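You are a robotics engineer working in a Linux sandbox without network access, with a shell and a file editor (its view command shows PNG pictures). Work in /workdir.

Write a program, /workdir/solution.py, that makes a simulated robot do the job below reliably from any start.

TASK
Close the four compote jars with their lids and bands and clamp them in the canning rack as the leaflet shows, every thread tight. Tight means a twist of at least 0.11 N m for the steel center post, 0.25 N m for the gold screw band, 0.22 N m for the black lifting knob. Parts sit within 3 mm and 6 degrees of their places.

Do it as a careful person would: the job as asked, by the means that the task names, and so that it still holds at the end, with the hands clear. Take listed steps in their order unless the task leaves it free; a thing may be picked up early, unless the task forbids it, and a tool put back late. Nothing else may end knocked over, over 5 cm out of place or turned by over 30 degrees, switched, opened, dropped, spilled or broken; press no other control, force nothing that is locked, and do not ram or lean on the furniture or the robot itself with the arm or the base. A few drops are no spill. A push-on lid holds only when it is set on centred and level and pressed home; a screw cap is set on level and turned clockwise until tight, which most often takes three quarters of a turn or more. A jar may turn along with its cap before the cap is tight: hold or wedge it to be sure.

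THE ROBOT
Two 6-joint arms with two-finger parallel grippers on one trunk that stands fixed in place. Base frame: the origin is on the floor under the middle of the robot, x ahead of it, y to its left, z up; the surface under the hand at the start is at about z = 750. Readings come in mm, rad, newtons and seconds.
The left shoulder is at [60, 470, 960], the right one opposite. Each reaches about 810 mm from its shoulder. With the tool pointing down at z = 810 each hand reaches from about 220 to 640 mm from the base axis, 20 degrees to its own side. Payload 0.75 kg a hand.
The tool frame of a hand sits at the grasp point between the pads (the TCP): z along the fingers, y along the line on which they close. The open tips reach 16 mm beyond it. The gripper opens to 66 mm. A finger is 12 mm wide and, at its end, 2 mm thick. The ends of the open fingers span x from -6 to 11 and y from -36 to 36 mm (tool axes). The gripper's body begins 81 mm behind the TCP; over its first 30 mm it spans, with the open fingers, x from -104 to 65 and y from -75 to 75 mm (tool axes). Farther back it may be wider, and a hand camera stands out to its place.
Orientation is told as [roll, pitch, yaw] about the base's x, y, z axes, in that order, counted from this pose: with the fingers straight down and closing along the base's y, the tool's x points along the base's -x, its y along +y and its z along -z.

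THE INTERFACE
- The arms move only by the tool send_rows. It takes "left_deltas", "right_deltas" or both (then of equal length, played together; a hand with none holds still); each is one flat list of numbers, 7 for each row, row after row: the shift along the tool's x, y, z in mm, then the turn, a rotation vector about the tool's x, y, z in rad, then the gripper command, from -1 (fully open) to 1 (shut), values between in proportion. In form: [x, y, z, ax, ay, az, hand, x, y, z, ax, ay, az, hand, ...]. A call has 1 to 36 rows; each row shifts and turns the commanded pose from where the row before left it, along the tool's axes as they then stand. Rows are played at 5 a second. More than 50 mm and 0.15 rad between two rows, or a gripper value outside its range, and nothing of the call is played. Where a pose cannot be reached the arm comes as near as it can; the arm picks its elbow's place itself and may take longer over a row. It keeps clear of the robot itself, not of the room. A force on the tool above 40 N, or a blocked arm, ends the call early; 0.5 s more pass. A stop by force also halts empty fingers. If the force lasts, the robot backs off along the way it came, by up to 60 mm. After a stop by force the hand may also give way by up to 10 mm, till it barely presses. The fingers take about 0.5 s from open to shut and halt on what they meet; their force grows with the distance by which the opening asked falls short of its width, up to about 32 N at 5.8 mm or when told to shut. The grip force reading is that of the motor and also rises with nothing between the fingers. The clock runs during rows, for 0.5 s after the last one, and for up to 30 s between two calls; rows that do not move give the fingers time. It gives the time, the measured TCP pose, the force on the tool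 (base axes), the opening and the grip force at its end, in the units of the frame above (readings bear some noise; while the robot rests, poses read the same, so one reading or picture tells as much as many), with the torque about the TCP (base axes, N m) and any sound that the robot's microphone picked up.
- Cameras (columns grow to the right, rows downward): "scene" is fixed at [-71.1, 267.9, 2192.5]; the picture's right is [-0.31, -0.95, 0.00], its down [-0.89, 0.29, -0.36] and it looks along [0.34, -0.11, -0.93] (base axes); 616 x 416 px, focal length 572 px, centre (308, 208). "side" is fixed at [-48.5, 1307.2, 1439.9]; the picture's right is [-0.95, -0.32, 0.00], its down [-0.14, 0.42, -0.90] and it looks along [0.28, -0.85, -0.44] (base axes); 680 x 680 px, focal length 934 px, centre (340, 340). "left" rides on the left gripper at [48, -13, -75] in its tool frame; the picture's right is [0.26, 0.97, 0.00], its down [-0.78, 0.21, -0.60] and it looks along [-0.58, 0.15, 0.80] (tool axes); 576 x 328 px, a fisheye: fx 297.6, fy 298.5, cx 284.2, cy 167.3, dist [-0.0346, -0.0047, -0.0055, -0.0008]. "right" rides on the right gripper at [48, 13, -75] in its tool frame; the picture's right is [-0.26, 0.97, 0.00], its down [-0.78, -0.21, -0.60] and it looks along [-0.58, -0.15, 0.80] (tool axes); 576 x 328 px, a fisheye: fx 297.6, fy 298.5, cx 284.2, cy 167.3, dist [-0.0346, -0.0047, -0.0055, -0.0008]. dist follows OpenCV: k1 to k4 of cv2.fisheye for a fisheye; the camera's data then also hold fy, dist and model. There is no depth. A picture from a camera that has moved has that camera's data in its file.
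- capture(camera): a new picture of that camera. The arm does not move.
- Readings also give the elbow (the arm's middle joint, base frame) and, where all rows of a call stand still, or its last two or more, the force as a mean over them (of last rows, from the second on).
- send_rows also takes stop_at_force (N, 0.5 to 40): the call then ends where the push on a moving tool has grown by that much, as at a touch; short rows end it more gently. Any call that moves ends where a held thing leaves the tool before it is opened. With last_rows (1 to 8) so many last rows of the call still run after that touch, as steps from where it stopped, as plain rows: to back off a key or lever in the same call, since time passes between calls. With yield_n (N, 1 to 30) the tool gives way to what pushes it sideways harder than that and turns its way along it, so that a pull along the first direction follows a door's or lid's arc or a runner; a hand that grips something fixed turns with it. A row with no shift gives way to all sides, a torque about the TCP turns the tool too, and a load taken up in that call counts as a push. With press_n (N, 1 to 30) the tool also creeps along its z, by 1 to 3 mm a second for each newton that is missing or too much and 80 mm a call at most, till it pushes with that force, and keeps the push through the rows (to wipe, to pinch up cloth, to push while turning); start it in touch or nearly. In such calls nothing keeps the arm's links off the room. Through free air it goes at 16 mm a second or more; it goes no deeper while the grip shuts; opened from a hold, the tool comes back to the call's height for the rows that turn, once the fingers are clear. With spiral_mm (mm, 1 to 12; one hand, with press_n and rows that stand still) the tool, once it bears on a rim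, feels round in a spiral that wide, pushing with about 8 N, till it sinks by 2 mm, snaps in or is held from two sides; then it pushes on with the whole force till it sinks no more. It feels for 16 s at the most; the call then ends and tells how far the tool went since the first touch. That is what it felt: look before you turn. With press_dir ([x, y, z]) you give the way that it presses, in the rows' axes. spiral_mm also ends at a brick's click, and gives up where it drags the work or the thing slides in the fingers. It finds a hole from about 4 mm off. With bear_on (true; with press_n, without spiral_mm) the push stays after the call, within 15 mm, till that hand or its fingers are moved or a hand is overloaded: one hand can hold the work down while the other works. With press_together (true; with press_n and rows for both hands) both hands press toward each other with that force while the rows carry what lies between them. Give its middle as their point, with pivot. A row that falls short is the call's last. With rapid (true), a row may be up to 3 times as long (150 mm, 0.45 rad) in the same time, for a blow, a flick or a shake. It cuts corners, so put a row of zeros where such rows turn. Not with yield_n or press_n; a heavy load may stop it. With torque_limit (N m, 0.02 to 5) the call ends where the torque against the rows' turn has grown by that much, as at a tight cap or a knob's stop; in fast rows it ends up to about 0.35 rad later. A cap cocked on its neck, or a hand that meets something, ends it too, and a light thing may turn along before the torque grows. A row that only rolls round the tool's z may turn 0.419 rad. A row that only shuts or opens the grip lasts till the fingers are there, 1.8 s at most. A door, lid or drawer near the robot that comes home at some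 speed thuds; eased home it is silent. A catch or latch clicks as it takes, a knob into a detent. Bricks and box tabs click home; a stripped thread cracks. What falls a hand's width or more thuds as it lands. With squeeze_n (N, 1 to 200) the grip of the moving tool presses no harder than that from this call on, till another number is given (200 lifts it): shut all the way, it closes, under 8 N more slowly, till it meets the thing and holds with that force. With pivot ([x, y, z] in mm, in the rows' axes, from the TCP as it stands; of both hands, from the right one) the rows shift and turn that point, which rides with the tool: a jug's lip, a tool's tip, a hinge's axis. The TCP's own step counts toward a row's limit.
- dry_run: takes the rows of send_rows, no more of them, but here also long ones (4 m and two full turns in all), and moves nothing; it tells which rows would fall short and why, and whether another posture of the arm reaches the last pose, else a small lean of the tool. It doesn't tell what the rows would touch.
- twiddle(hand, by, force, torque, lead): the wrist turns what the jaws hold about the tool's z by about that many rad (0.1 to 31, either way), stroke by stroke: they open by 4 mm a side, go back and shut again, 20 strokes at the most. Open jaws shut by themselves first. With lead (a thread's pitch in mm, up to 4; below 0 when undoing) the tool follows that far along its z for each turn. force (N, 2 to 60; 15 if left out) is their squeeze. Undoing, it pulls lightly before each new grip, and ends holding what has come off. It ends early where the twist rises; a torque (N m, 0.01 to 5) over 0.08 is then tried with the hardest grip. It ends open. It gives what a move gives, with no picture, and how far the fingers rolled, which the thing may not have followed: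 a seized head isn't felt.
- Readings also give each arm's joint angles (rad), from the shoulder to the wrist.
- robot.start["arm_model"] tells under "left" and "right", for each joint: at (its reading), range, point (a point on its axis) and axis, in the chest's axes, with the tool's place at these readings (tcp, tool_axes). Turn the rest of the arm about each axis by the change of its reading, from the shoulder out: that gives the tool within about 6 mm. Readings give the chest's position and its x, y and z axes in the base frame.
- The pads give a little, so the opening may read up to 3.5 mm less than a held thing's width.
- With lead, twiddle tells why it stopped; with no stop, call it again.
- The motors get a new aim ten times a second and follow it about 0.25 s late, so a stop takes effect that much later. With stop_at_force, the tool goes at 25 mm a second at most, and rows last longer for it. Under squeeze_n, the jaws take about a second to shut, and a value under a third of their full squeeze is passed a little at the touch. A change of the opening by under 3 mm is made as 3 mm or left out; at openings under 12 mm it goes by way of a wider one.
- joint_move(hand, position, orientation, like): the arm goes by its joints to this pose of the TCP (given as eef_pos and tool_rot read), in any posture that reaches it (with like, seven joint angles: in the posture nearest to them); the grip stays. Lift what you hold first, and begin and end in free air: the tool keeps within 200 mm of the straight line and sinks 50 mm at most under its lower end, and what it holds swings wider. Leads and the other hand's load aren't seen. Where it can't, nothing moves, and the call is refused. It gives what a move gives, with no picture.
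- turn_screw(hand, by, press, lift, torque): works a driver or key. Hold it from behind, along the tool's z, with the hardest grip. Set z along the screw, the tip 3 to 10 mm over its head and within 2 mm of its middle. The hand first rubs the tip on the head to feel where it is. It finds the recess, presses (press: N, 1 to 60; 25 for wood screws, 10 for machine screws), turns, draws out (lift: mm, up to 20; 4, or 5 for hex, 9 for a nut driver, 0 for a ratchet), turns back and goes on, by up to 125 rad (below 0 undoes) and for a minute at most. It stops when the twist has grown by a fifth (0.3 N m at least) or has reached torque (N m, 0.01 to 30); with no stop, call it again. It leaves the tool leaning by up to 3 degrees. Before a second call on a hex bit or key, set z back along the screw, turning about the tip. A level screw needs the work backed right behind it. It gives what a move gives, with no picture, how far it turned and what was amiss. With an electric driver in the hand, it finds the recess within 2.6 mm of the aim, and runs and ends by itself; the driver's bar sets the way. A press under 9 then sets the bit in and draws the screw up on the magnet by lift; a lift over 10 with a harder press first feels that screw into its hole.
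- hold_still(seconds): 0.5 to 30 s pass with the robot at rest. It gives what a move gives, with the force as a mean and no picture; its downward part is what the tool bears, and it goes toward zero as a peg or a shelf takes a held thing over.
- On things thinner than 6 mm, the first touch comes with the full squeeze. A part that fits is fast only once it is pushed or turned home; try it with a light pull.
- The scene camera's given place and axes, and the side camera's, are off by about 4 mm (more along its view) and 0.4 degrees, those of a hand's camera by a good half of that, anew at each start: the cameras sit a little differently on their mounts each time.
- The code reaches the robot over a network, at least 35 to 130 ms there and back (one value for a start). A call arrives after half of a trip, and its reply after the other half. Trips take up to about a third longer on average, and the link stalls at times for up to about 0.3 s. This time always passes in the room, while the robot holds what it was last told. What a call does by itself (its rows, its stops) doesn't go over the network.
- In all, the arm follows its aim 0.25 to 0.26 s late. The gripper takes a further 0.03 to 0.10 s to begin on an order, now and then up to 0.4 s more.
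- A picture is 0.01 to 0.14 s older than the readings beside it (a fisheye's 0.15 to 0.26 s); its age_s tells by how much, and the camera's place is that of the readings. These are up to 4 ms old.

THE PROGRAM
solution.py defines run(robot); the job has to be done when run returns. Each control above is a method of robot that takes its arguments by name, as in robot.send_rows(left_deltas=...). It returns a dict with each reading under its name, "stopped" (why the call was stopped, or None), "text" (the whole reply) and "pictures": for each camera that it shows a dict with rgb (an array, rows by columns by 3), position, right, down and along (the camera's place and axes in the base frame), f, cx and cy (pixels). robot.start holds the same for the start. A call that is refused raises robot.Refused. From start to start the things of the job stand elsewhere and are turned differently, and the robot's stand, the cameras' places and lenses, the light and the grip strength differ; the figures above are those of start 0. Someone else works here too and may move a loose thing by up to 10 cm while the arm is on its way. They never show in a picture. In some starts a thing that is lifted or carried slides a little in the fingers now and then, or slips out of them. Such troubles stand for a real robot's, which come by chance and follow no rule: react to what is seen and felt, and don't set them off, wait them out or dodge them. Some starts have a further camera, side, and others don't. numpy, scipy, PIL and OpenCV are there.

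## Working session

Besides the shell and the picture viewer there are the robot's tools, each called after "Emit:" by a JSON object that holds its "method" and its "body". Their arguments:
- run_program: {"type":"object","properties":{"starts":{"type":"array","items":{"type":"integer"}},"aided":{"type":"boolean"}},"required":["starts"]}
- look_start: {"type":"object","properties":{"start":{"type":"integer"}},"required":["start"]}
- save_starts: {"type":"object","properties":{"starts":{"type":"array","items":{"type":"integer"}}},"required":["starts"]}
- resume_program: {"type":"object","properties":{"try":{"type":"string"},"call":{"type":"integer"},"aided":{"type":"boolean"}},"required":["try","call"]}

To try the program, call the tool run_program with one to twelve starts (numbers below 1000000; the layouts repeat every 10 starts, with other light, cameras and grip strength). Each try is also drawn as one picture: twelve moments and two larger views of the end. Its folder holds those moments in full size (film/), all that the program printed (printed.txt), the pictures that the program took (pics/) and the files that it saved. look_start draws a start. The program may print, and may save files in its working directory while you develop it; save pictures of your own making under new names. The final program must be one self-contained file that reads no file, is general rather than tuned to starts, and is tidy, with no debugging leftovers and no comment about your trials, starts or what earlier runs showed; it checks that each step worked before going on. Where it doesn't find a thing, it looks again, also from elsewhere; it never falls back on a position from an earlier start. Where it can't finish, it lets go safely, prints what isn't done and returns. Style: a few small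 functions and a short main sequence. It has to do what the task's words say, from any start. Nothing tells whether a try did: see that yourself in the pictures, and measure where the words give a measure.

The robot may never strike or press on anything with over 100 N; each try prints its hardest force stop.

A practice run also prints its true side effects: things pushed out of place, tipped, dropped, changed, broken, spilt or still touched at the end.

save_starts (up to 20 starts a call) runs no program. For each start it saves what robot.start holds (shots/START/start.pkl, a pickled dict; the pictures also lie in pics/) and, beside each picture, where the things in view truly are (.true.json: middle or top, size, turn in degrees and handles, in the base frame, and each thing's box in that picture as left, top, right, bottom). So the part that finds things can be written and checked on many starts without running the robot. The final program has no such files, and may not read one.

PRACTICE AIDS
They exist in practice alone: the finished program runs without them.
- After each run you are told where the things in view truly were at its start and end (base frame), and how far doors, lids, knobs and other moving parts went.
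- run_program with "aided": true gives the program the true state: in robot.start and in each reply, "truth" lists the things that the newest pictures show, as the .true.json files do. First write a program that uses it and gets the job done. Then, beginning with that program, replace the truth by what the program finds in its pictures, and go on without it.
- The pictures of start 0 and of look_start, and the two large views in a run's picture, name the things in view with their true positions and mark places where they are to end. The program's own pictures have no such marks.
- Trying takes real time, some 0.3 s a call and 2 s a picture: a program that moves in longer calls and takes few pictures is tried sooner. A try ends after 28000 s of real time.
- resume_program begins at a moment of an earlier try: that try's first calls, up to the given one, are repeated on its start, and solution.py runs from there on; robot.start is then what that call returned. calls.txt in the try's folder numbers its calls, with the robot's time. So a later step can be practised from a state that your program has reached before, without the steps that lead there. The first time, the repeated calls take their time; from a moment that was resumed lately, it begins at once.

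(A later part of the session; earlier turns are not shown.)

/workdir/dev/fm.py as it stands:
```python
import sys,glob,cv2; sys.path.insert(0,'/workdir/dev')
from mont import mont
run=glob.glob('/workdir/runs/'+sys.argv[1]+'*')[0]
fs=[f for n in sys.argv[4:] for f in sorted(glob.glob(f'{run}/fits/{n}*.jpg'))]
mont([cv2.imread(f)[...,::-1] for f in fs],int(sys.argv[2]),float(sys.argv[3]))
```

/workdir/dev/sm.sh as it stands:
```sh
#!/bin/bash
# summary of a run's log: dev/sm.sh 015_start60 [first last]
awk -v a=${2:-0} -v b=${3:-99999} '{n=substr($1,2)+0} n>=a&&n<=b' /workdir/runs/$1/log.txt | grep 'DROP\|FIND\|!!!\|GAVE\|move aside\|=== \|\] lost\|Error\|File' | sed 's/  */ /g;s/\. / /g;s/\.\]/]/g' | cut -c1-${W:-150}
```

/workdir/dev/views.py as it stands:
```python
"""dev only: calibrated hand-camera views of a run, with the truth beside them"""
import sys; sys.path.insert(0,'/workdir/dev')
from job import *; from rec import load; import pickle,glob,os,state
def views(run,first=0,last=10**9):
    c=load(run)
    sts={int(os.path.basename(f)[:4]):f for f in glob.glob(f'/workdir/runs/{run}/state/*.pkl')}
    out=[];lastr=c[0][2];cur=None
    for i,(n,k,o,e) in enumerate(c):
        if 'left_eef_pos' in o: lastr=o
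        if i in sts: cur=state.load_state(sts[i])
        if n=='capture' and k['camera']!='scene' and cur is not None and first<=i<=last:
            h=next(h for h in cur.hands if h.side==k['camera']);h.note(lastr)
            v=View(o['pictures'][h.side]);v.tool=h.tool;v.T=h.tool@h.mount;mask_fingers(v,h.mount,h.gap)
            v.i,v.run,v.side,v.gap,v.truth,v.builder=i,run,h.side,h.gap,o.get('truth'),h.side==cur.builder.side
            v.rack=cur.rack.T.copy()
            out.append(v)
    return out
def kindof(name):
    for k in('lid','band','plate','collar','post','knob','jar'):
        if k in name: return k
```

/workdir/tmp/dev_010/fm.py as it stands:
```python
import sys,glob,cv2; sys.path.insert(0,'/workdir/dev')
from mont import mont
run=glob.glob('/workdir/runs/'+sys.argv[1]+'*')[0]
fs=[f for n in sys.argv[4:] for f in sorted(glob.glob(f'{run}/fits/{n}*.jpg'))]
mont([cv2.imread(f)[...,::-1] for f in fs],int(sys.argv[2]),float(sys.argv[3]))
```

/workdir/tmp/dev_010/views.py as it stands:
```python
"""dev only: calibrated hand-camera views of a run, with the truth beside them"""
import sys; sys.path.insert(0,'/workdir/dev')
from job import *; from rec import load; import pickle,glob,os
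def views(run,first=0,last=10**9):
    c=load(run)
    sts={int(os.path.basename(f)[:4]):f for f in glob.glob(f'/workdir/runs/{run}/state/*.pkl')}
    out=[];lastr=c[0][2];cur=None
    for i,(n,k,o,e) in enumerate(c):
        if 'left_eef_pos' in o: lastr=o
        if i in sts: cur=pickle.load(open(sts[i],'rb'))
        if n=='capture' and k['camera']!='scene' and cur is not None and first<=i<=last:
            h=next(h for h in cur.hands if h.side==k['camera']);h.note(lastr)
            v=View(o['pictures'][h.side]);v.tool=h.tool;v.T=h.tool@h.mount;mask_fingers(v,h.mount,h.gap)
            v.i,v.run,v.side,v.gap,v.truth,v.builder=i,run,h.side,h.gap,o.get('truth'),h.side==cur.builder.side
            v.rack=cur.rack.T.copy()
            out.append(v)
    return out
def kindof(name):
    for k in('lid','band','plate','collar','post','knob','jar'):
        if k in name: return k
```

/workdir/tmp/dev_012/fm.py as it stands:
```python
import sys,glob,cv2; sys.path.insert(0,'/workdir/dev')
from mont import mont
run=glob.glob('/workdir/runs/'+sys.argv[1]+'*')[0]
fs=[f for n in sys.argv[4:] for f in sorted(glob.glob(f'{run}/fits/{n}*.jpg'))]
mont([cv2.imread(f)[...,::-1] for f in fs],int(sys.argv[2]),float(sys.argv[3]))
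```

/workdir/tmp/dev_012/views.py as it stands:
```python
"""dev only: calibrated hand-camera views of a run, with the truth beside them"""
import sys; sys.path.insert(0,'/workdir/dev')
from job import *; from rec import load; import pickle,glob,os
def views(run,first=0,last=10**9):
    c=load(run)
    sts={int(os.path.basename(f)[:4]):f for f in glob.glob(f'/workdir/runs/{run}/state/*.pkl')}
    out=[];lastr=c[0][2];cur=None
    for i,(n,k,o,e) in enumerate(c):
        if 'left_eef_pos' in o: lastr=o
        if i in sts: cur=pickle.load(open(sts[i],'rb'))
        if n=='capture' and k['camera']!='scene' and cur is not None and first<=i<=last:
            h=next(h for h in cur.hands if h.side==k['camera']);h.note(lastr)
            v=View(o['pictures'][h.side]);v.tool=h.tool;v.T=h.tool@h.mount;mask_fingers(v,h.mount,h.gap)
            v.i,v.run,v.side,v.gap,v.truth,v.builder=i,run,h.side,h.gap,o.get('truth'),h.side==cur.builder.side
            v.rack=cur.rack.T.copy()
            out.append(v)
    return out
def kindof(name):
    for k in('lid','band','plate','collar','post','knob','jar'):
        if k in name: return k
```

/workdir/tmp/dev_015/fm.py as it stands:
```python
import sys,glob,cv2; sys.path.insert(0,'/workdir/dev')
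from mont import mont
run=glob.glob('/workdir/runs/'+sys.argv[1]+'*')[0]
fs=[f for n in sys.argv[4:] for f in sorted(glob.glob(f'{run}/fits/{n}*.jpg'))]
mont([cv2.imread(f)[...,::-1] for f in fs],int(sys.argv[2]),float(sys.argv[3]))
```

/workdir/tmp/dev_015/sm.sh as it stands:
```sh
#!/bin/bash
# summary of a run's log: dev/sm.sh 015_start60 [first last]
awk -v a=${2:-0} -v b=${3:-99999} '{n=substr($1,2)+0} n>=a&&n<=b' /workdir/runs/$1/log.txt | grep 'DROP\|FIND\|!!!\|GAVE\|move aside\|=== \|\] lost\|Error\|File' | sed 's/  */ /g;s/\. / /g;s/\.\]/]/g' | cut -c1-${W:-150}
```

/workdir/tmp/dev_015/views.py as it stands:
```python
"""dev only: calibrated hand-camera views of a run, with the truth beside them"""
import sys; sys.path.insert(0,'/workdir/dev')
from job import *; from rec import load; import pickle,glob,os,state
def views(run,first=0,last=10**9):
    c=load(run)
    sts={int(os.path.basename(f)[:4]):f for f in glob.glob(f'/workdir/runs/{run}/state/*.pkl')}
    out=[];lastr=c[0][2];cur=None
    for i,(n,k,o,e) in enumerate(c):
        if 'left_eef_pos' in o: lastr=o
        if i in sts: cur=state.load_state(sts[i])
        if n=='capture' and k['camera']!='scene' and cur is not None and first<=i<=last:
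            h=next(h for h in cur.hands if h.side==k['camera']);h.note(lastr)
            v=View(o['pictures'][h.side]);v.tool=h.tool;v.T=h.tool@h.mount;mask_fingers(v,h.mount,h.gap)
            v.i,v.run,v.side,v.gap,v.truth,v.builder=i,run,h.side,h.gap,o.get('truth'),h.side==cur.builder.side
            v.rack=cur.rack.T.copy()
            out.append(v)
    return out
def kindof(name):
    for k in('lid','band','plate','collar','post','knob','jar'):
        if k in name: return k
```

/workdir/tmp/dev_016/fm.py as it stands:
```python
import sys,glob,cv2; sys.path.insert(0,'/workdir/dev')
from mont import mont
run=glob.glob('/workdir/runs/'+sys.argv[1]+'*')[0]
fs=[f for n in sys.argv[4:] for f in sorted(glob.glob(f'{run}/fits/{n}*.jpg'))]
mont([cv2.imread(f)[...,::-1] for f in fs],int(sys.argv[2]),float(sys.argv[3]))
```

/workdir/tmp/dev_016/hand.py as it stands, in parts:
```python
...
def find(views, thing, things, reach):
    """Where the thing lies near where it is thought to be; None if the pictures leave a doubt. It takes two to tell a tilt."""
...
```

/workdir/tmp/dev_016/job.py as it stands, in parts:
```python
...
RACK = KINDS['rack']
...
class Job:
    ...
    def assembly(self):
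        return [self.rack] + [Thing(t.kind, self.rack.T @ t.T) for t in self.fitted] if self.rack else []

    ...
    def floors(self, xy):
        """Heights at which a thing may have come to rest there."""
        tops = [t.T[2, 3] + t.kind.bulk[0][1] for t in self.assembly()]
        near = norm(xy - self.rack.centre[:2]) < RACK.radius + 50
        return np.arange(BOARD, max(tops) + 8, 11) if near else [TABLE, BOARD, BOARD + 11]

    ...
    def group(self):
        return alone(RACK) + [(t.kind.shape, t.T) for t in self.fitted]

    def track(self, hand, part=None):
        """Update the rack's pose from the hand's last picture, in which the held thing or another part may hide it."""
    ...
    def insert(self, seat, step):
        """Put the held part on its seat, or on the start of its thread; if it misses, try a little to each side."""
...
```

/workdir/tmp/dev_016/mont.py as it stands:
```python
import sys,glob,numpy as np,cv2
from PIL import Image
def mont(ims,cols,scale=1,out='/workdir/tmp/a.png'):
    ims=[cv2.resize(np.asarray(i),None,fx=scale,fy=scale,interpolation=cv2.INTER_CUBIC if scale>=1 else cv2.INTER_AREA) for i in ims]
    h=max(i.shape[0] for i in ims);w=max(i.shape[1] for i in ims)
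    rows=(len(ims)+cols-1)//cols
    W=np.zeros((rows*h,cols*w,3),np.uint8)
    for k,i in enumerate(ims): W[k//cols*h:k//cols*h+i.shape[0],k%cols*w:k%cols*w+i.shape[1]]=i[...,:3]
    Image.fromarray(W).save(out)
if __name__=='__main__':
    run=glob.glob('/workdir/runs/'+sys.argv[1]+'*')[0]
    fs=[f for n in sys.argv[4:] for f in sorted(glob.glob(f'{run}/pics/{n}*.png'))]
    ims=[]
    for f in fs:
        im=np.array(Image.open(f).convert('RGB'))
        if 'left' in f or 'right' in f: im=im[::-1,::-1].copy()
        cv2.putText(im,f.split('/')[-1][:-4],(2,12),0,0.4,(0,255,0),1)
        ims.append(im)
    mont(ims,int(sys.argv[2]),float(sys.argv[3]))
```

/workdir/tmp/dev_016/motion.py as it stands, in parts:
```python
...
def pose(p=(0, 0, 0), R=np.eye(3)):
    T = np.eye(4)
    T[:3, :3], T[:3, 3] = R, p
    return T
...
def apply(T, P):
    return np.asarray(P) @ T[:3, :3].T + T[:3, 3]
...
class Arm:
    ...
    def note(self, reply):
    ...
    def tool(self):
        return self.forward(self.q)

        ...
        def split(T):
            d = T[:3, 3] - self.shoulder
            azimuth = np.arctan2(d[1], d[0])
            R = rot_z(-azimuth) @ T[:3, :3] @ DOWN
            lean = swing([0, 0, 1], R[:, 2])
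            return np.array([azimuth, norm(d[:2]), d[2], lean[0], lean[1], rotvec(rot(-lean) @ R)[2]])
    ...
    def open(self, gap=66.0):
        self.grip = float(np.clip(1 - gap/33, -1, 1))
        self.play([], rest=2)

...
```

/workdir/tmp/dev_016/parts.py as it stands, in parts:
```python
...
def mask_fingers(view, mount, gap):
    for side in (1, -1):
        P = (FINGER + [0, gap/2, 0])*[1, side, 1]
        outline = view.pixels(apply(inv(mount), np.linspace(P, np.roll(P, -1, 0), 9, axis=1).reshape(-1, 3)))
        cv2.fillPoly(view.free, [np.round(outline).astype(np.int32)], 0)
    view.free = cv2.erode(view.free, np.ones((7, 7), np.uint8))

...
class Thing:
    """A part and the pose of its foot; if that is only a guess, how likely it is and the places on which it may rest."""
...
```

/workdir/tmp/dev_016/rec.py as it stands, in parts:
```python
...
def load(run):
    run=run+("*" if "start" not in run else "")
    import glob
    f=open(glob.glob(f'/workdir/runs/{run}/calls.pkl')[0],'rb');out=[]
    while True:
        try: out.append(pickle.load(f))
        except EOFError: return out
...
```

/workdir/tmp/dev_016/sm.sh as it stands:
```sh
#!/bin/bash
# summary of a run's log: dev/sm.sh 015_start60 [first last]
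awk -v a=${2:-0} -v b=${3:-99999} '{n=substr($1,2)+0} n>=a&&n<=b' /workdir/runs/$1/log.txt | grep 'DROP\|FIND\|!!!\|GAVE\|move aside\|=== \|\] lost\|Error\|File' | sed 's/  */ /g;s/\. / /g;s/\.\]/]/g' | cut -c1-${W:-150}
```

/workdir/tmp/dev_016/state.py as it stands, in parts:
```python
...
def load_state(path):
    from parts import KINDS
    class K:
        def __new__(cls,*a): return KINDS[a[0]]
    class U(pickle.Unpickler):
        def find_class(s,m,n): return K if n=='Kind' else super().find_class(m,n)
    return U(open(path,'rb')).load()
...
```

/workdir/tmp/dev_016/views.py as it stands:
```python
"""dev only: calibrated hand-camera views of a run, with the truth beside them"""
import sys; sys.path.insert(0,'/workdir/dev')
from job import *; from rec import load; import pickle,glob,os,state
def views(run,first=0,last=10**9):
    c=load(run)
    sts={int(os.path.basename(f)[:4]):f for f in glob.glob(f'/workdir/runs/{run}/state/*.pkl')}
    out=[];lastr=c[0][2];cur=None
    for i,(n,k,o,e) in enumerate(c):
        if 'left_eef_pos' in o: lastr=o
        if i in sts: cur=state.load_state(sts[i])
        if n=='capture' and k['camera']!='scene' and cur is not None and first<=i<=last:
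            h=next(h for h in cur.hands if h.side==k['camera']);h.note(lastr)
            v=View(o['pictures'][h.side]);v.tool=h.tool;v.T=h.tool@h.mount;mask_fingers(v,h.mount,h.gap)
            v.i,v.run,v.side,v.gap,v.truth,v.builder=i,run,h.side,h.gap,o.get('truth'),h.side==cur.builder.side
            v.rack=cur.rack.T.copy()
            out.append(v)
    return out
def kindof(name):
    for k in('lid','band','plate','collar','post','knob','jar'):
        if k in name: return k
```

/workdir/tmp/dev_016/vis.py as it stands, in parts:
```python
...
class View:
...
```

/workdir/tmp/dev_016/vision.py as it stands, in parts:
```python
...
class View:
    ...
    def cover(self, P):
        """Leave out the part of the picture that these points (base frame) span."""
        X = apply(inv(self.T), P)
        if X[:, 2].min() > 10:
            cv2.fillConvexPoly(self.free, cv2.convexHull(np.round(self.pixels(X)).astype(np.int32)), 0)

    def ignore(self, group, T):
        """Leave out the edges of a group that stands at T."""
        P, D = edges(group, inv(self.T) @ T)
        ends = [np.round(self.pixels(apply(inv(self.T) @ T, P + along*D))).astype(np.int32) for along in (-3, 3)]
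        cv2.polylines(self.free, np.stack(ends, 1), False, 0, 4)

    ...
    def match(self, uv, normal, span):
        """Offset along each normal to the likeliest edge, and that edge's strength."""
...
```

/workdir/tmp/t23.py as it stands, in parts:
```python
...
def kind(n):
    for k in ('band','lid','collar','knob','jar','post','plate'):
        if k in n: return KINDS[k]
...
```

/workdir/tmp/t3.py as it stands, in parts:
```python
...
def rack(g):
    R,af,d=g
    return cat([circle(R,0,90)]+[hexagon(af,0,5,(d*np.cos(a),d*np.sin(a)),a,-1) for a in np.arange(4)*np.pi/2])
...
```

```bash
cd /workdir; W=125 dev/sm.sh 016_start71 | grep -v '=== fit' | awk '!/FIND/ || /WRONG/' | head -90
```

```text
[43] DROP post 15 22 [434.6 110.4 813.0]
[45] !!! the post has slipped out
[51] lost post [435.1 109.9 861.0] [453 171 821]0.65 [435 110 821]0.00 [423 153 821]0.51 [475 197 821]0.51 [336 69 810]0.22 [
[53] FIND post None TRUE [450.0, 181.0, 788.0] t 107 WRONG
[55] move aside post left 4 [455.6 179.8 790.2] to [421.7 236.7 763.8] tilt 106.49 new 17.68 tool [-0.50 -0.35 -0.79]
[71] FIND post None TRUE [445.0, 289.0, 771.0] t 90 WRONG
[73] move aside post left 0 [449.1 286.2 775.5] to [453.5 285.0 762.0] tilt 90.77 new 0.00 tool [-0.24 -0.44 -0.87]
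[167] DROP jar 17 24 [451.7 281.3 790.2]
[169] !!! the jar has slipped out
[175] lost jar [452.0 280.1 822.0] [449 282 793]0.96 [452 280 793]0.00 [289 474 793]0.23 [499 242 837]0.16 [323 432 793]0.10 
[229] DROP jar 24 24 [520.1 134.3 796.8]
[231] !!! the jar has slipped out
[238] lost jar [520.6 134.1 827.3] [527 132 837]0.96 [521 134 837]0.00 [297 265 793]0.18 [578 131 837]0.12 [478 148 837]0.08 
[253] DROP jar 29 29 [467.9 79.1 798.5]
[255] !!! the jar has slipped out
[261] lost jar [469.5 78.5 828.6] [478 78 837]0.96 [469 78 837]0.00 [468 259 837]0.15 [529 80 837]0.07 [499 125 837]0.05 [240
[283] DROP jar 11 19 [456.0 162.9 899.1]
[285] !!! the jar has slipped out
[291] lost jar [455.3 162.7 932.0] [434 142 837]0.85 [455 163 837]0.00 [432 91 837]0.19 [547 261 793]0.18 [387 121 837]0.13 [
[293] FIND jar None TRUE [417.0, 133.0, 802.0] t 114 WRONG
[295] FIND jar [429 139 806] t66 TRUE [417.0, 133.0, 802.0] t 114 WRONG
[295] move aside jar left 0 [429.1 139.5 806.4] to [363.7 231.3 762.0] tilt 66.28 new 0.00 tool [0.25 -0.38 -0.89]
[326] FIND jar None TRUE [361.0, 233.0, 793.0] t 180 WRONG
[328] FIND jar None TRUE [361.0, 233.0, 793.0] t 180 WRONG
[330] FIND jar [367 232 805] t1 TRUE [361.0, 233.0, 793.0] t 180 WRONG
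[330] move aside jar left 0 [366.8 231.7 804.6] to [363.7 231.3 762.0] tilt 1.45 new 0.00 tool [0.00 0.00 -1.00]
[359] FIND jar None TRUE [360.0, 231.0, 793.0] t 180 WRONG
[361] FIND jar [366 229 805] t0 TRUE [360.0, 231.0, 793.0] t 180 WRONG
[361] move aside jar left 0 [366.0 229.0 805.0] to [363.7 231.3 762.0] tilt 0.22 new 0.00 tool [-0.00 -0.00 -1.00]
[387] FIND jar None TRUE [359.0, 232.0, 793.0] t 180 WRONG
[389] FIND jar [365 230 805] t0 TRUE [359.0, 232.0, 793.0] t 180 WRONG
[389] move aside jar left 0 [365.3 230.4 804.7] to [363.7 231.3 762.0] tilt 0.24 new 0.00 tool [0.00 0.00 -1.00]
[418] FIND jar None TRUE [358.0, 231.0, 793.0] t 180 WRONG
[420] FIND jar None TRUE [358.0, 231.0, 793.0] t 180 WRONG
[422] FIND jar [364 230 805] t0 TRUE [358.0, 231.0, 793.0] t 180 WRONG
[422] move aside jar left 0 [364.2 229.9 804.9] to [363.7 231.3 762.0] tilt 0.17 new 0.00 tool [0.00 0.00 -1.00]
[448] FIND jar None TRUE [360.0, 232.0, 793.0] t 180 WRONG
[450] FIND jar None TRUE [360.0, 232.0, 793.0] t 180 WRONG
[452] FIND jar [366 230 805] t0 TRUE [360.0, 232.0, 793.0] t 180 WRONG
[452] !!! the jar does not stand up
[458] lost jar [365.7 230.4 805.0] [360 235 793]0.98 [366 230 793]0.00 [419 204 837]0.21 [543 269 793]0.14 [372 178 837]0.08 
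[460] FIND jar None TRUE [360.0, 232.0, 793.0] t 180 WRONG
[462] FIND jar [366 230 805] t0 TRUE [360.0, 232.0, 793.0] t 180 WRONG
[462] move aside jar left 0 [365.5 230.3 804.8] to [363.7 231.3 762.0] tilt 0.14 new 0.00 tool [-0.00 -0.00 -1.00]
[491] FIND jar [366 229 805] t0 TRUE [360.0, 230.0, 793.0] t 180 WRONG
[491] move aside jar left 0 [366.2 228.8 805.2] to [363.7 231.3 762.0] tilt 0.11 new 0.00 tool [0.00 0.00 -1.00]
[520] FIND jar [365 229 805] t0 TRUE [359.0, 231.0, 793.0] t 180 WRONG
[520] move aside jar left 0 [365.2 229.2 804.9] to [363.7 231.3 762.0] tilt 0.42 new 0.00 tool [-0.00 -0.00 -1.00]
[547] FIND jar None TRUE [359.0, 233.0, 793.0] t 180 WRONG
[549] FIND jar None TRUE [359.0, 233.0, 793.0] t 180 WRONG
[551] FIND jar [365 231 805] t0 TRUE [359.0, 233.0, 793.0] t 180 WRONG
[551] move aside jar left 0 [365.0 231.0 804.9] to [363.7 231.3 762.0] tilt 0.12 new 0.00 tool [-0.00 -0.00 -1.00]
[579] FIND jar None TRUE [359.0, 231.0, 793.0] t 180 WRONG
[581] FIND jar [365 229 805] t0 TRUE [359.0, 231.0, 793.0] t 180 WRONG
[581] move aside jar left 0 [364.8 229.1 804.9] to [363.7 231.3 762.0] tilt 0.35 new 0.00 tool [-0.00 -0.00 -1.00]
[596] FIND jar [366 229 806] t0 TRUE [359.0, 231.0, 793.0] t 180 WRONG
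[596] !!! the jar does not stand up
[601] lost jar [366.0 229.2 805.5] [360 235 793]0.98 [366 229 793]0.00 [413 197 837]0.22 [497 157 837]0.16 [543 269 793]0.14 
[603] FIND jar None TRUE [359.0, 231.0, 793.0] t 180 WRONG
[605] FIND jar [365 229 805] t0 TRUE [359.0, 231.0, 793.0] t 180 WRONG
[605] move aside jar left 0 [365.1 229.1 804.7] to [363.7 231.3 762.0] tilt 0.10 new 0.00 tool [0.00 0.00 -1.00]
[631] FIND jar [365 229 805] t0 TRUE [359.0, 231.0, 793.0] t 180 WRONG
[631] move aside jar left 0 [365.3 229.2 805.3] to [363.7 231.3 762.0] tilt 0.38 new 0.00 tool [-0.00 -0.00 -1.00]
[657] FIND jar None TRUE [358.0, 233.0, 793.0] t 180 WRONG
[659] FIND jar None TRUE [358.0, 233.0, 793.0] t 180 WRONG
[661] FIND jar [364 231 805] t0 TRUE [358.0, 233.0, 793.0] t 180 WRONG
[661] move aside jar left 0 [364.4 231.3 804.9] to [363.7 231.3 762.0] tilt 0.07 new 0.00 tool [-0.00 -0.00 -1.00]
[687] FIND jar None TRUE [360.0, 231.0, 793.0] t 180 WRONG
[689] FIND jar [366 230 805] t0 TRUE [360.0, 231.0, 793.0] t 180 WRONG
[689] move aside jar left 0 [365.5 229.8 804.6] to [363.7 231.3 762.0] tilt 0.18 new 0.00 tool [-0.00 -0.00 -1.00]
[717] FIND jar None TRUE [359.0, 232.0, 793.0] t 180 WRONG
[719] FIND jar None TRUE [359.0, 232.0, 793.0] t 180 WRONG
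[721] FIND jar [365 231 805] t0 TRUE [359.0, 232.0, 793.0] t 180 WRONG
[721] move aside jar left 0 [365.5 231.1 805.1] to [363.7 231.3 762.0] tilt 0.27 new 0.00 tool [0.00 0.00 -1.00]
[748] FIND jar None TRUE [358.0, 232.0, 793.0] t 180 WRONG
[750] FIND jar None TRUE [358.0, 232.0, 793.0] t 180 WRONG
[752] FIND jar [364 231 805] t0 TRUE [358.0, 232.0, 793.0] t 180 WRONG
[752] !!! the jar does not stand up
[755] GAVE UP a step failed again and again
[760] FIND lid None TRUE [259.0, 117.0, 764.0] t 29 WRONG
[762] FIND lid None TRUE [259.0, 117.0, 764.0] t 29 WRONG
[764] FIND lid None TRUE [259.0, 117.0, 764.0] t 29 WRONG
[764] !!! the lid is not where it was seen
[772] move aside lid right 0 [302.2 -160.3 768.8] to [360.1 -4.92 762.0] tilt 0.29 new 0.00 tool [0.00 -0.00 -1.00]
[779] DROP lid 10 15 [346.0 -56.4 786.8]
[781] !!! the lid has slipped out
[787] lost lid [346.4 -55.5 794.1] [343 -55 769]0.95 [346 -56 769]0.00 [ 297 -162 769]0.20 [ 339 -142 769]0.04 [381 -29 769]0
[795] FIND lid None TRUE [258.0, 117.0, 764.0] t 29 WRONG
[797] FIND lid None TRUE [258.0, 117.0, 764.0] t 29 WRONG
[799] move aside lid left 0 [264.6 114.3 763.3] to [360.1 19.1 762.0] tilt 27.52 new 0.00 tool [0.00 0.00 -1.00]
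```

```bash
cd /workdir; f(){ W=115 dev/sm.sh $1 $2 $3| grep -v '=== fit\|slipped out\|] lost' | awk '!/FIND/ || /WRONG/' | sed 's/ WRONG//;s/tool .*//;s/move aside/mv/' | awk '{k=$0; sub(/^\[[0-9]*\] /,"",k); if (k!=last) print; last=k}'; }; f 016_start71 800; echo; f 016_start75
```

```text
[844] mv lid left 0 [347.9 -56.2 768.9] to [360.1 7.08 762.0] tilt 0.24 new 0.00 
[851] DROP lid 7 9 [361.0 6.92 790.5]
[891] mv lid right 0 [548.1 -192.0 769.9] to [360.1 -4.92 762.0] tilt 0.15 new 0.00 
[899] DROP lid 12 20 [443.2 -72.0 795.7]
[909] FIND lid None TRUE [443.0, -62.0, 778.0] t 44
[911] mv lid right 0 [449.0 -63.1 778.9] to [360.1 -4.92 762.0] tilt 43.51 new 0.00 
[967] mv band right 0 [425.7 -97.5 773.1] to [353.1 0.08 762.0] tilt 0.27 new 0.00 
[985] DROP band 6 12 [397.0 -54.4 814.6]
[1006] mv band right 0 [396.9 -54.4 773.4] to [353.1 0.08 762.0] tilt 0.17 new 0.00 
[1090] mv band right 0 [424.3 -178.2 773.2] to [353.1 0.08 762.0] tilt 0.21 new 0.00 
[1105] DROP band 15 16 [351.1 1.32 787.8]
[1214] mv band right 0 [369.0 -272.8 773.1] to [352.1 -0.16 762.0] tilt 0.31 new 0.00 
[1222] DROP band 12 21 [379.9 -126.5 787.0]
[1239] mv band right 0 [381.2 -124.5 773.4] to [352.0 -0.16 762.0] tilt 0.16 new 0.00 
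[1341] DROP plate 24 26 [472.8 113.0 905.8]
[1362] mv collar right 0 [532.6 8.77 768.4] to [360.0 -4.09 762.0] tilt 0.06 new 0.00 
[1373] DROP collar 11 21 [447.3 9.83 874.4]
[1391] mv collar right 0 [476.5 6.35 769.3] to [360.0 -4.08 762.0] tilt 0.03 new 0.00 
[1393] !!! the collar has moved
[1401] mv collar right 0 [569.3 -3.70 767.0] to [360.0 -4.09 762.0] tilt 0.09 new 0.00 
[1402] !!! the arm was stopped on its way
[1411] mv collar right 0 [568.2 -4.76 768.8] to [360.0 -4.08 762.0] tilt 0.14 new 0.00 
[1464] mv knob right 0 [434.6 -8.20 775.0] to [366.1 1.93 762.0] tilt 0.04 new 0.00 
[1473] DROP knob 10 10 [363.1 1.96 781.5]
[1619] === done t=5119

[38] DROP post 22 22 [463.1 128.1 809.4]
[48] mv post left 0 [461.6 128.4 835.8] to [383.7 228.7 762.0] tilt 0.68 new 0.00 
[71] FIND post None TRUE [392.0, 229.0, 810.0] t 0
[172] DROP jar 27 31 [507.8 129.5 872.6]
[183] mv jar left 0 [508.8 130.5 795.7] to [354.2 235.2 762.0] tilt 0.34 new 0.00 
[250] DROP jar 19 27 [476.2 151.9 900.3]
[261] FIND jar None TRUE [596.0, 82.0, 787.0] t 90
[263] mv jar left 5 [590.2 79.7 785.9] to [342.4 224.3 774.8] tilt 89.32 new 35.77 
[337] DROP jar 10 21 [418.9 217.1 854.4]
[347] FIND jar None TRUE [367.0, 253.0, 787.0] t 90
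[349] mv jar left 0 [361.2 251.7 786.5] to [365.8 247.2 762.0] tilt 90.01 new 0.00 
[419] DROP jar 22 23 [450.0 80.3 814.8]
[435] FIND lid None TRUE [259.0, 171.0, 765.0] t 34
[439] mv lid left 0 [253.8 170.0 763.8] to [358.8 228.2 762.0] tilt 31.77 new 0.00 
[446] DROP lid 13 13 [358.4 231.1 781.6]
[487] FIND lid None TRUE [258.0, 57.0, 764.0] t 31
[491] !!! the lid is not where it was seen
[499] mv lid right 0 [536.1 -181.0 770.7] to [358.8 24.2 762.0] tilt 0.35 new 0.00 
[506] DROP lid 13 21 [435.3 -45.4 807.5]
[516] FIND lid None TRUE [444.0, -40.0, 775.0] t 26
[520] mv lid right 0 [436.4 -42.6 776.4] to [358.8 24.2 762.0] tilt 26.04 new 0.00 
[547] FIND lid None TRUE [258.0, 57.0, 764.0] t 31
[551] !!! the lid is not where it was seen
[559] FIND lid None TRUE [258.0, 57.0, 764.0] t 31
[563] !!! the lid is not where it was seen
[566] GAVE UP a step failed again and again
[580] DROP lid 18 18 [456.6 185.7 848.3]
[598] FIND lid None TRUE [258.0, 57.0, 764.0] t 31
[602] mv lid left 0 [251.9 56.6 763.8] to [358.8 24.1 762.0] tilt 28.52 new 0.00 
[616] DROP lid 29 29 [356.3 24.9 780.5]
[672] FIND band None TRUE [259.0, -100.0, 770.0] t 22
[674] mv band right 0 [251.0 -102.6 770.0] to [340.1 17.3 762.0] tilt 21.47 new 0.00 
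[686] DROP band 9 14 [309.6 -24.9 815.7]
[778] mv band right 0 [449.6 0.50 773.9] to [339.8 17.3 762.0] tilt 0.25 new 0.00 
[785] DROP band 11 13 [339.9 17.1 780.2]
[911] mv band right 0 [442.0 -159.3 774.2] to [339.8 17.1 762.0] tilt 0.59 new 0.00 
[913] !!! the band has moved
[920] mv band right 0 [362.3 -173.1 773.7] to [339.8 17.2 762.0] tilt 0.33 new 0.00 
[932] DROP band 10 16 [355.4 -54.6 798.9]
[949] mv band right 0 [357.7 -49.3 773.2] to [352.2 -6.80 762.0] tilt 0.39 new 0.00 
[1007] !!! the band does not sit right
[1112] DROP plate 22 25 [467.1 144.1 905.7]
[1122] FIND plate None TRUE [545.0, 208.0, 815.0] t 38
[1124] mv plate left 0 [540.1 206.2 814.6] to [509.3 330.3 762.0] tilt 37.71 new 0.00 
[1196] mv collar left 0 [361.5 -43.4 769.3] to [360.2 1.19 762.0] tilt 0.26 new 0.00 
[1209] DROP collar 4 9 [362.9 -32.6 787.9]
[1289] DROP knob 12 29 [349.9 21.4 781.1]
[1430] === done t=4759
```

```bash
cd /workdir; cat > dev/sm2.sh <<'E'
#!/bin/bash
W=115 dev/sm.sh $1 $2 $3| grep -v '=== fit\|slipped out\|] lost' | awk '!/FIND/ || /WRONG/' | sed 's/ WRONG//;s/tool .*//;s/move aside/mv/;s/\.[0-9]\+//g;s/ to \[[^]]*\]//' | grep -v 'tilt 0 new 0' | awk '{k=$0; sub(/^\[[0-9]*\] /,"",k); if (k!=last) print; last=k}'
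E
chmod +x dev/sm2.sh; dev/sm2.sh 016_start74 | head -70
```

```text
[72] FIND post None TRUE [378, -80, 810] t 0
[92] DROP post 28 28 [459 -140 805]
[103] FIND post None TRUE [449, -143, 832] t 19
[105] mv post right 0 [446 -139 832] tilt 18 new 0 
[206] DROP jar 7 12 [381 41 791]
[288] DROP jar 12 18 [432 29 783]
[374] DROP jar 7 18 [422 150 787]
[405] FIND jar None TRUE [385, -10, 793] t 0
[444] DROP jar 17 27 [402 146 790]
[523] DROP lid 23 23 [501 -143 846]
[548] DROP lid 20 20 [448 -93 846]
[566] FIND lid None TRUE [308, -195, 764] t 32
[568] mv lid right 0 [306 -191 764] tilt 29 new 0 
[583] DROP lid 15 30 [347 -107 855]
[593] FIND lid None TRUE [381, -71, 777] t 157
[595] !!! there is no way to move the lid
[603] FIND lid None TRUE [381, -71, 777] t 157
[605] !!! there is no way to move the lid
[613] FIND lid None TRUE [381, -71, 777] t 157
[615] !!! there is no way to move the lid
[618] GAVE UP a step failed again and again
[626] FIND lid None TRUE [306, -27, 764] t 27
[630] mv lid right 0 [302 -24 763] tilt 25 new 0 
[637] DROP lid 8 21 [350 -116 844]
[683] DROP band 12 19 [493 -216 858]
[693] FIND band None TRUE [513, -256, 788] t 139
[695] mv band right 3 [512 -251 784] tilt 136 new 47 
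[799] DROP band 16 20 [452 -107 903]
[810] FIND band None TRUE [458, -113, 837] t 42
[812] mv band right 0 [455 -109 835] tilt 40 new 0 
[913] DROP band 17 23 [432 -180 908]
[923] FIND band None TRUE [533, -232, 786] t 36
[925] mv band right 0 [530 -227 785] tilt 35 new 0 
[1004] !!! the band is not seen between the fingers
[1014] !!! the band is not on its seat
[1021] FIND band None TRUE [446, -151, 837] t 15
[1023] mv band right 0 [443 -147 836] tilt 15 new 0 
[1047] FIND band None TRUE [444, -269, 828] t 0
[1051] !!! the band is not where it was seen
[1054] GAVE UP a step failed again and again
[1070] DROP plate 9 23 [514 244 788]
[1086] !!! the lid is not on its seat
[1097] FIND lid None TRUE [382, -70, 776] t 159
[1105] FIND lid None TRUE [470, -90, 830] t 0
[1118] FIND lid None TRUE [382, -70, 776] t 159
[1124] FIND lid None TRUE [470, -90, 830] t 0
[1131] !!! the lid is nowhere to be seen
[1139] FIND lid [ 461 -244 795] t0 TRUE [447, -250, 825] t 0
[1141] !!! the lid has moved
[1144] GAVE UP a step failed again and again
[1148] FIND lid None TRUE [382, -70, 776] t 159
[1157] mv lid left 2 [378 -66 777] tilt 158 new 98 
[1168] DROP lid 21 23 [340 65 813]
[1199] !!! the lid has slid in the fingers
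[1261] !!! the lid is not on its seat
[1268] FIND lid None TRUE [399, -180, 781] t 58
[1272] mv lid right 0 [397 -176 782] tilt 54 new 0 
[1336] !!! the lid is not on its seat
[1339] GAVE UP a step failed again and again
[1340] === done t=3920
```

```bash
cd /workdir; dev/sm2.sh 016_start72 | head -60;  dev/sm2.sh 016_start72 | grep '!!!' | sed 's/^\[[0-9]*\] //' | sort | uniq -c
```

```text
[87] DROP post 19 28 [445 -166 817]
[98] FIND post None TRUE [405, -171, 790] t 72
[100] mv post right 0 [400 -173 794] tilt 71 new 0 
[244] DROP jar 17 31 [458 -118 896]
[255] FIND jar None TRUE [484, -106, 803] t 64
[257] mv jar right 0 [480 -108 801] tilt 64 new 0 
[283] FIND jar None TRUE [475, -115, 807] t 28
[285] mv jar right 0 [471 -117 806] tilt 28 new 0 
[338] mv jar left 0 [426 45 792] tilt 1 new 0 
[353] DROP jar 10 10 [369 -0 782]
[375] !!! the jar has slid in the fingers
[442] DROP jar 15 21 [379 70 786]
[524] DROP jar 10 23 [454 179 788]
[589] FIND lid [ 302 -367 765] t0 TRUE [309, -366, 764] t 32
[591] !!! the lid has moved
[598] FIND lid [ 302 -367 764] t0 TRUE [309, -366, 764] t 32
[605] DROP lid 24 24 [522 -166 849]
[615] FIND lid None TRUE [533, -167, 834] t 24
[627] FIND lid None TRUE [335, -253, 769] t 0
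[633] FIND lid [ 532 -165 823] t0 TRUE [533, -167, 834] t 24
[635] !!! the lid has moved
[642] FIND lid None TRUE [533, -167, 834] t 24
[654] FIND lid None TRUE [335, -253, 769] t 0
[660] FIND lid None TRUE [533, -167, 834] t 24
[672] FIND lid None TRUE [335, -253, 769] t 0
[701] !!! the lid has slid in the fingers
[711] GAVE UP a step failed again and again
[722] DROP lid 13 19 [475 -183 903]
[732] FIND lid None TRUE [469, -222, 836] t 180
[734] mv lid right 3 [465 -224 836] tilt 179 new 83 
[782] !!! the lid has slid in the fingers
[999] !!! the lid does not go onto its seat
[1173] !!! the lid has slid in the fingers
[1184] GAVE UP a step failed again and again
[1196] DROP lid 10 17 [502 -226 882]
[1206] FIND lid None TRUE [553, -239, 775] t 23
[1210] mv lid right 0 [549 -240 775] tilt 22 new 0 
[1430] !!! the lid does not go onto its seat
[1867] GAVE UP a step failed again and again
[1879] DROP lid 13 20 [476 -146 905]
[2089] !!! the lid does not go onto its seat
[2473] !!! the lid has slid in the fingers
[2483] GAVE UP a step failed again and again
[2503] DROP plate 16 21 [443 99 788]
[2536] !!! there is no way to move the plate
[2559] GAVE UP a step failed again and again
[2560] === done t=8519
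      1 !!! the jar has slid in the fingers
      3 !!! the lid does not go onto its seat
      2 !!! the lid has moved
      4 !!! the lid has slid in the fingers
      1 !!! there is no way to move the plate
```

```bash
cd /workdir; awk '{n=substr($1,2)+0} n>=480&&n<=603' runs/016_start75/log.txt | grep ' find ' | cut -c1-170; python3 dev/fm.py 016_start75 3 0.4 0487 0489 0491 0598 0600 0602
```

```text
[487]   find lid 1 [249.  57. 761.] t0 0.58 2; [249.  57. 780.] t180 0.38 -29;
[489]   find lid 2 [249.  56. 761.] t0 0.40 -13; [249.  56. 780.] t180 0.31 -39; [247.  57. 775.] t158 0.48 -13;
[491]   find lid 3 [249.  56. 761.] t0 0.39 -14; [249.  57. 779.] t180 0.29 -44; [247.  57. 775.] t155 0.44 -19;
[499]   find lid 1 [ 536. -181.  764.] t0 0.86 23; [ 536. -181.  783.] t180 0.59 5;
[516]   find lid 1 [436. -43. 766.] t0 0.52 -3; [436. -43. 787.] t180 0.38 -29;
[518]   find lid 2 [436. -44. 771.] t0 0.43 -11; [436. -43. 788.] t180 0.35 -34; [434. -47. 787.] t154 0.54 -4;
[520]   find lid 3 [436. -44. 771.] t0 0.40 -13; [436. -44. 788.] t180 0.30 -41; [438. -40. 770.] t26 0.89 26;
[541]   find lid 1 [359.  27. 763.] t0 0.79 19; [359.  27. 782.] t180 0.57 1;
[547]   find lid 1 [250.  57. 761.] t0 0.54 -2; [250.  57. 779.] t180 0.35 -32;
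[549]   find lid 2 [252.  57. 751.] t0 0.43 -11; [250.  56. 779.] t180 0.29 -42; [247.  57. 775.] t157 0.47 -15;
[551]   find lid 3 [252.  57. 750.] t0 0.35 -17; [251.  57. 777.] t180 0.26 -48; [247.  57. 775.] t155 0.44 -19;
[559]   find lid 1 [250.  57. 760.] t0 0.57 1; [249.  57. 780.] t180 0.42 -21;
[561]   find lid 2 [251.  56. 752.] t0 0.38 -15; [249.  56. 780.] t180 0.33 -36; [247.  57. 775.] t158 0.45 -17;
[563]   find lid 3 [248.  56. 761.] t0 0.37 -16; [249.  56. 779.] t180 0.30 -41; [245.  56. 774.] t148 0.43 -21;
[572]   find lid 1 [359.  27. 763.] t0 0.78 18; [359.  27. 781.] t180 0.56 0;
[590]   find lid 1 [456. 185. 823.] t0 0.73 11; [457. 185. 842.] t180 0.54 -3;
[598]   find lid 1 [249.  57. 762.] t0 0.59 3; [249.  57. 781.] t180 0.39 -27;
[600]   find lid 2 [249.  56. 761.] t0 0.45 -10; [249.  56. 780.] t180 0.33 -37; [247.  57. 776.] t161 0.44 -18;
[602]   find lid 3 [248.  57. 761.] t0 0.40 -14; [249.  57. 779.] t180 0.27 -46; [255.  57. 758.] t29 0.68 10;
```

View /workdir/tmp/a.png

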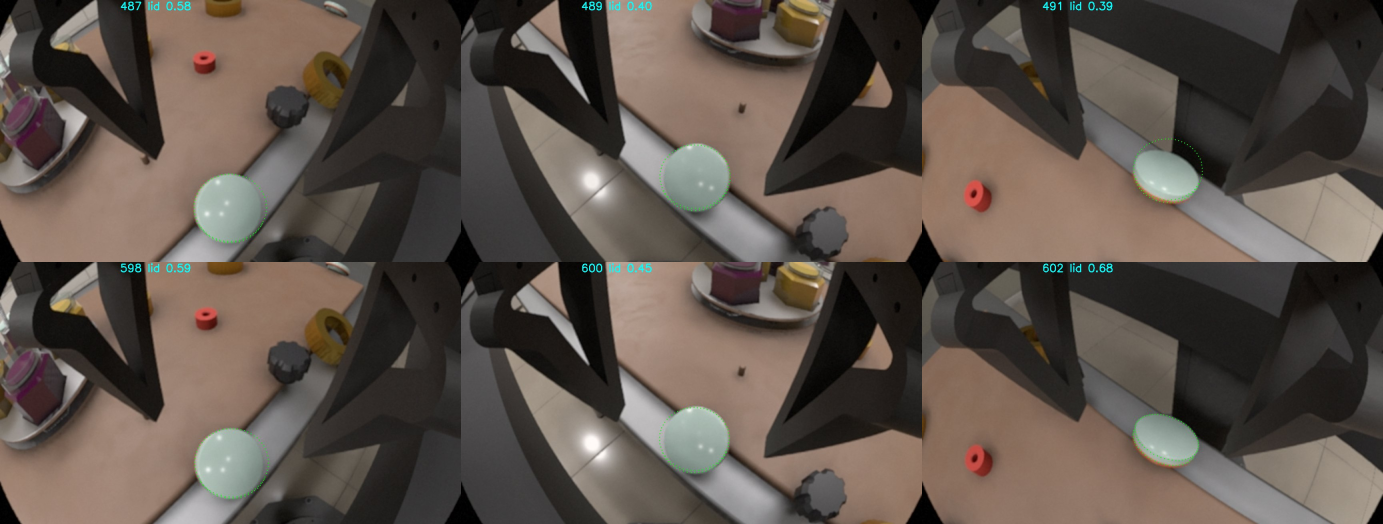

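```bash
cd /workdir; cat > tmp/mk_multi.py <<'E'
import sys; sys.path.insert(0,'/workdir/dev')
from views import *
import re,job as J
from multiprocessing import Pool
cv2.setNumThreads(1)
def one(run):
    c=load(run);sts={int(os.path.basename(f)[:4]):f for f in sorted(glob.glob(f'/workdir/runs/{run}/state/*.pkl'))}
    L=open(f'/workdir/runs/{run}/log.txt').read().split('\n');sets=[];racks={};rackT=None
    for l in L:
        m=re.match(r'\[(\d+)\]\s+find (\w+) (\d) ',l)
        if m:
            if m[3]=='1': sets.append([m[2],[]])
            sets[-1][1].append(int(m[1]))
    out=[]
    for name,idx in sets:
        if len(idx)<2 or idx[0]<min(sts): continue
        job=state.load_state(sts[max(k for k in sts if k<=idx[0])]);vs=[]
        # later state has the right calibration if the rack was slid in between
        if 'prepared' in sts[max(k for k in sts if k<=idx[0])] and False: continue
        for i in idx:
            n,k,o,e=c[i];h=next(h for h in job.hands if h.side==k['camera']);h.note(next(c[q][2] for q in range(i,0,-1) if 'left_eef_pos' in c[q][2]))
            v=View(o['pictures'][h.side]);v.T=h.tool@h.mount;mask_fingers(v,h.mount,h.gap);h.view=v;h.held=None
            if not vs:
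                aim=h.tool[:3,3];tr=sorted([t for t in o.get('truth') or [] if kindof(t['name'])==name],key=lambda t:norm(np.array(t['centre'][:2])-aim[:2]))
                tr=tr[0] if tr and norm(np.array(tr[0]['centre'][:2])-aim[:2])<62 else None
            near=norm((aim-job.rack.centre)[:2])<RACK.radius+KINDS[name].radius+40
            if near: job.track(h);v.ignore(job.group(),job.rack.T)
            for t in job.fitted:
                if t.kind.name==name: v.cover(apply(job.rack.T,t.points))
            vs.append(dict(pic={a:b for a,b in o['pictures'][h.side].items()},T=v.T,free=v.free))
        if tr and any(t.kind.name==name and norm(apply(job.rack.T,t.centre)-tr['centre'])<14 for t in job.fitted): tr=None
        out.append(dict(run=run,i=idx[0],name=name,views=vs,true=tr,aim=aim,assembly=[(t.kind.name,t.T) for t in job.assembly()],floors=job.floors(aim[:2])))
    return out
if __name__=='__main__':
    R=sum(Pool(2).map(one,sys.argv[2:]),[]);keep=[]
    for d in R:
        key=lambda d:(d['run'],d['name'],len(d['views']),None if d['true'] is None else (round(d['true']['centre'][0]/12),round(d['true']['centre'][1]/12),round(d['true']['tilt']/10)))
        if sum(key(e)==key(d) for e in keep)<(1 if d['true'] else 3): keep.append(d)
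    pickle.dump(keep,open(sys.argv[1],'wb'));print(len(R),len(keep));print(next(d['true'] for d in keep if d['true']))
    import collections;print(collections.Counter((d['name'],d['true'] is not None) for d in keep))
E
OMP_NUM_THREADS=1 python3 tmp/mk_multi.py tmp/multi16.pkl 016_start71 016_start72 016_start74 016_start75
```

```text
65 39
{'name': 'steel center post', 'centre': [450.0, 181.0, 788.0], 'size': [21.0, 18.0, 96.0], 'yaw': -29.0, 'tilt': 107, 'foot_top_z': [761.0, 815.0]}
Counter({('lid', True): 13, ('jar', True): 8, ('post', True): 6, ('band', True): 6, ('lid', False): 5, ('plate', True): 1})
```

```bash
cd /workdir; python3 - <<'E'
s=open('tmp/mk_multi.py').read()
s=s.replace("""        if m:
            if m[3]""","""        old=re.match(r'\\[(\\d+)\\]\\s+find (\\w+) ',l) if run<'016' else None
        if old:
            if not sets or sets[-1][0]!=old[2] or int(old[1])-sets[-1][1][-1]>3 or len(sets[-1][1])>2: sets.append([old[2],[]])
            sets[-1][1].append(int(old[1]))
        elif m:
            if m[3]""")
open('tmp/mk_multi.py','w').write(s)
E
OMP_NUM_THREADS=1 python3 tmp/mk_multi.py tmp/multi15.pkl 015_start60 015_start63 015_start67 015_start68
cat > tmp/t62.py <<'E'
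import sys; sys.path.insert(0,'/workdir/dev')
from views import *
import hand as H,time
from multiprocessing import Pool
cv2.setNumThreads(1)
D=sum([pickle.load(open(f,'rb')) for f in sorted(glob.glob('/workdir/tmp/multi*.pkl'))],[])
def setup(n,nv=3):
    d=D[n];vs=[]
    for q in d['views'][:nv]: v=View(q['pic']);v.T=q['T'];v.free=q['free'];vs.append(v)
    k=KINDS[d['name']];xy=(np.array(d['true']['centre'][:2]) if d['true'] else d['aim'][:2])+np.random.default_rng(n).normal(0,8,2)
    edge=d['true'] and d['true']['foot_top_z'][0]<756
    th=Thing(k,pose([*xy,BOARD]),0.5,None if edge else [np.r_[xy,z] for z in d['floors']])
    return d,vs,th,[Thing(KINDS[a],T) for a,T in d['assembly']],30 if edge else 45
def one(n):
    d,vs,th,things,reach=setup(n);L=[];H.log=lambda *a:L.append(a[3:]);t0=time.time()
    t=find(vs,th,things,reach);tr=d['true']
    ok=t is None if tr is None else t is not None and norm(t.centre-tr['centre'])<14 and abs(np.degrees(t.tilt)-tr['tilt'])<10
    return n,ok,d['name'],d['run'][-2:],d['i'],len(vs),tr and (tr['centre'],tr['tilt']),' '.join(L[0][-2:]).replace('. ',' ').replace('.]',']').replace('  ',' '),round(time.time()-t0)
if __name__=='__main__':
    a=sys.argv[1:];allo='all' in a;a=[x for x in a if x!='all']
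    R=Pool(2).map(one,[n for n in range(len(D)) if not a or D[n]['name'] in a or str(n) in a],1)
    for r in R:
        if not r[1] or allo: print(*r)
    print('ok',sum(r[1] for r in R),'of',len(R),'mean time',np.mean([r[-1] for r in R]).round(1))
E
time OMP_NUM_THREADS=1 python3 tmp/t62.py
```

```text
0 0
3 False jar 71 326 3 ([361.0, 233.0, 793.0], 180) [367 232 774] t0 0.46 6; [367 232 774] t1 0.48 9; 12
4 False jar 71 359 2 ([360.0, 231.0, 793.0], 180) [366 229 774] t0 0.47 8; [366 229 774] t0 0.48 9; 7
10 False lid 72 615 3 ([533.0, -167.0, 834.0], 24) [ 524 -166 822] t180 0.51 -4; [ 526 -166 846] t157 0.55 -2; 10
15 False lid 72 1206 3 ([553.0, -239.0, 775.0], 23) [ 550 -242 785] t180 0.34 -30; [ 553 -245 786] t154 0.55 -2; 9
21 False lid 74 626 3 ([306.0, -27.0, 764.0], 27) [300 -24 777] t180 0.28 -44; [297 -24 775] t158 0.44 -19; 3
ok 34 of 39 mean time 6.5Traceback (most recent call last):
  File "/workdir/tmp/mk_multi.py", line 43, in <module>
    pickle.dump(keep,open(sys.argv[1],'wb'));print(len(R),len(keep));print(next(d['true'] for d in keep if d['true']))
                                                                           ~~~~^^^^^^^^^^^^^^^^^^^^^^^^^^^^^^^^^^^^^^
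StopIteration

real	2m11.385s
user	4m9.831s
sys	0m1.266s
```

```bash
cd /workdir; rm tmp/multi15.pkl; grep -m3 -i 'find' runs/015_start60/log.txt | cut -c1-150; grep -c ' find' runs/015_start6*/log.txt
```

```text
[30]   FIND post [335.  71. 809.] t0 TRUE [328.0, 70.0, 810.0] t 0 WRONG
[53]   FIND post [459.  92. 733.] t121 TRUE [425.0, 86.0, 791.0] t 90 WRONG
[60]   FIND post None TRUE [425.0, 86.0, 791.0] t 90 WRONG
runs/015_start60/log.txt:0
runs/015_start63/log.txt:0
runs/015_start67/log.txt:0
runs/015_start68/log.txt:0
```

```bash
cd /workdir; sed -i "s/old=re.match(r'\\\\\[(\\\\d+)\\\\\]\\\\s+find (/old=re.match(r'\\\\[(\\\\d+)\\\\]\\\\s+FIND (/" tmp/mk_multi.py; grep -n 'old=' tmp/mk_multi.py; OMP_NUM_THREADS=1 python3 tmp/mk_multi.py tmp/multi15.pkl 015_start60 015_start63 015_start67 015_start68
```

```text
11:        old=re.match(r'\[(\d+)\]\s+FIND (\w+) ',l) if run<'016' else None
8 8Traceback (most recent call last):
  File "/workdir/tmp/mk_multi.py", line 43, in <module>
    pickle.dump(keep,open(sys.argv[1],'wb'));print(len(R),len(keep));print(next(d['true'] for d in keep if d['true']))
                                                                           ~~~~^^^^^^^^^^^^^^^^^^^^^^^^^^^^^^^^^^^^^^
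StopIteration
```

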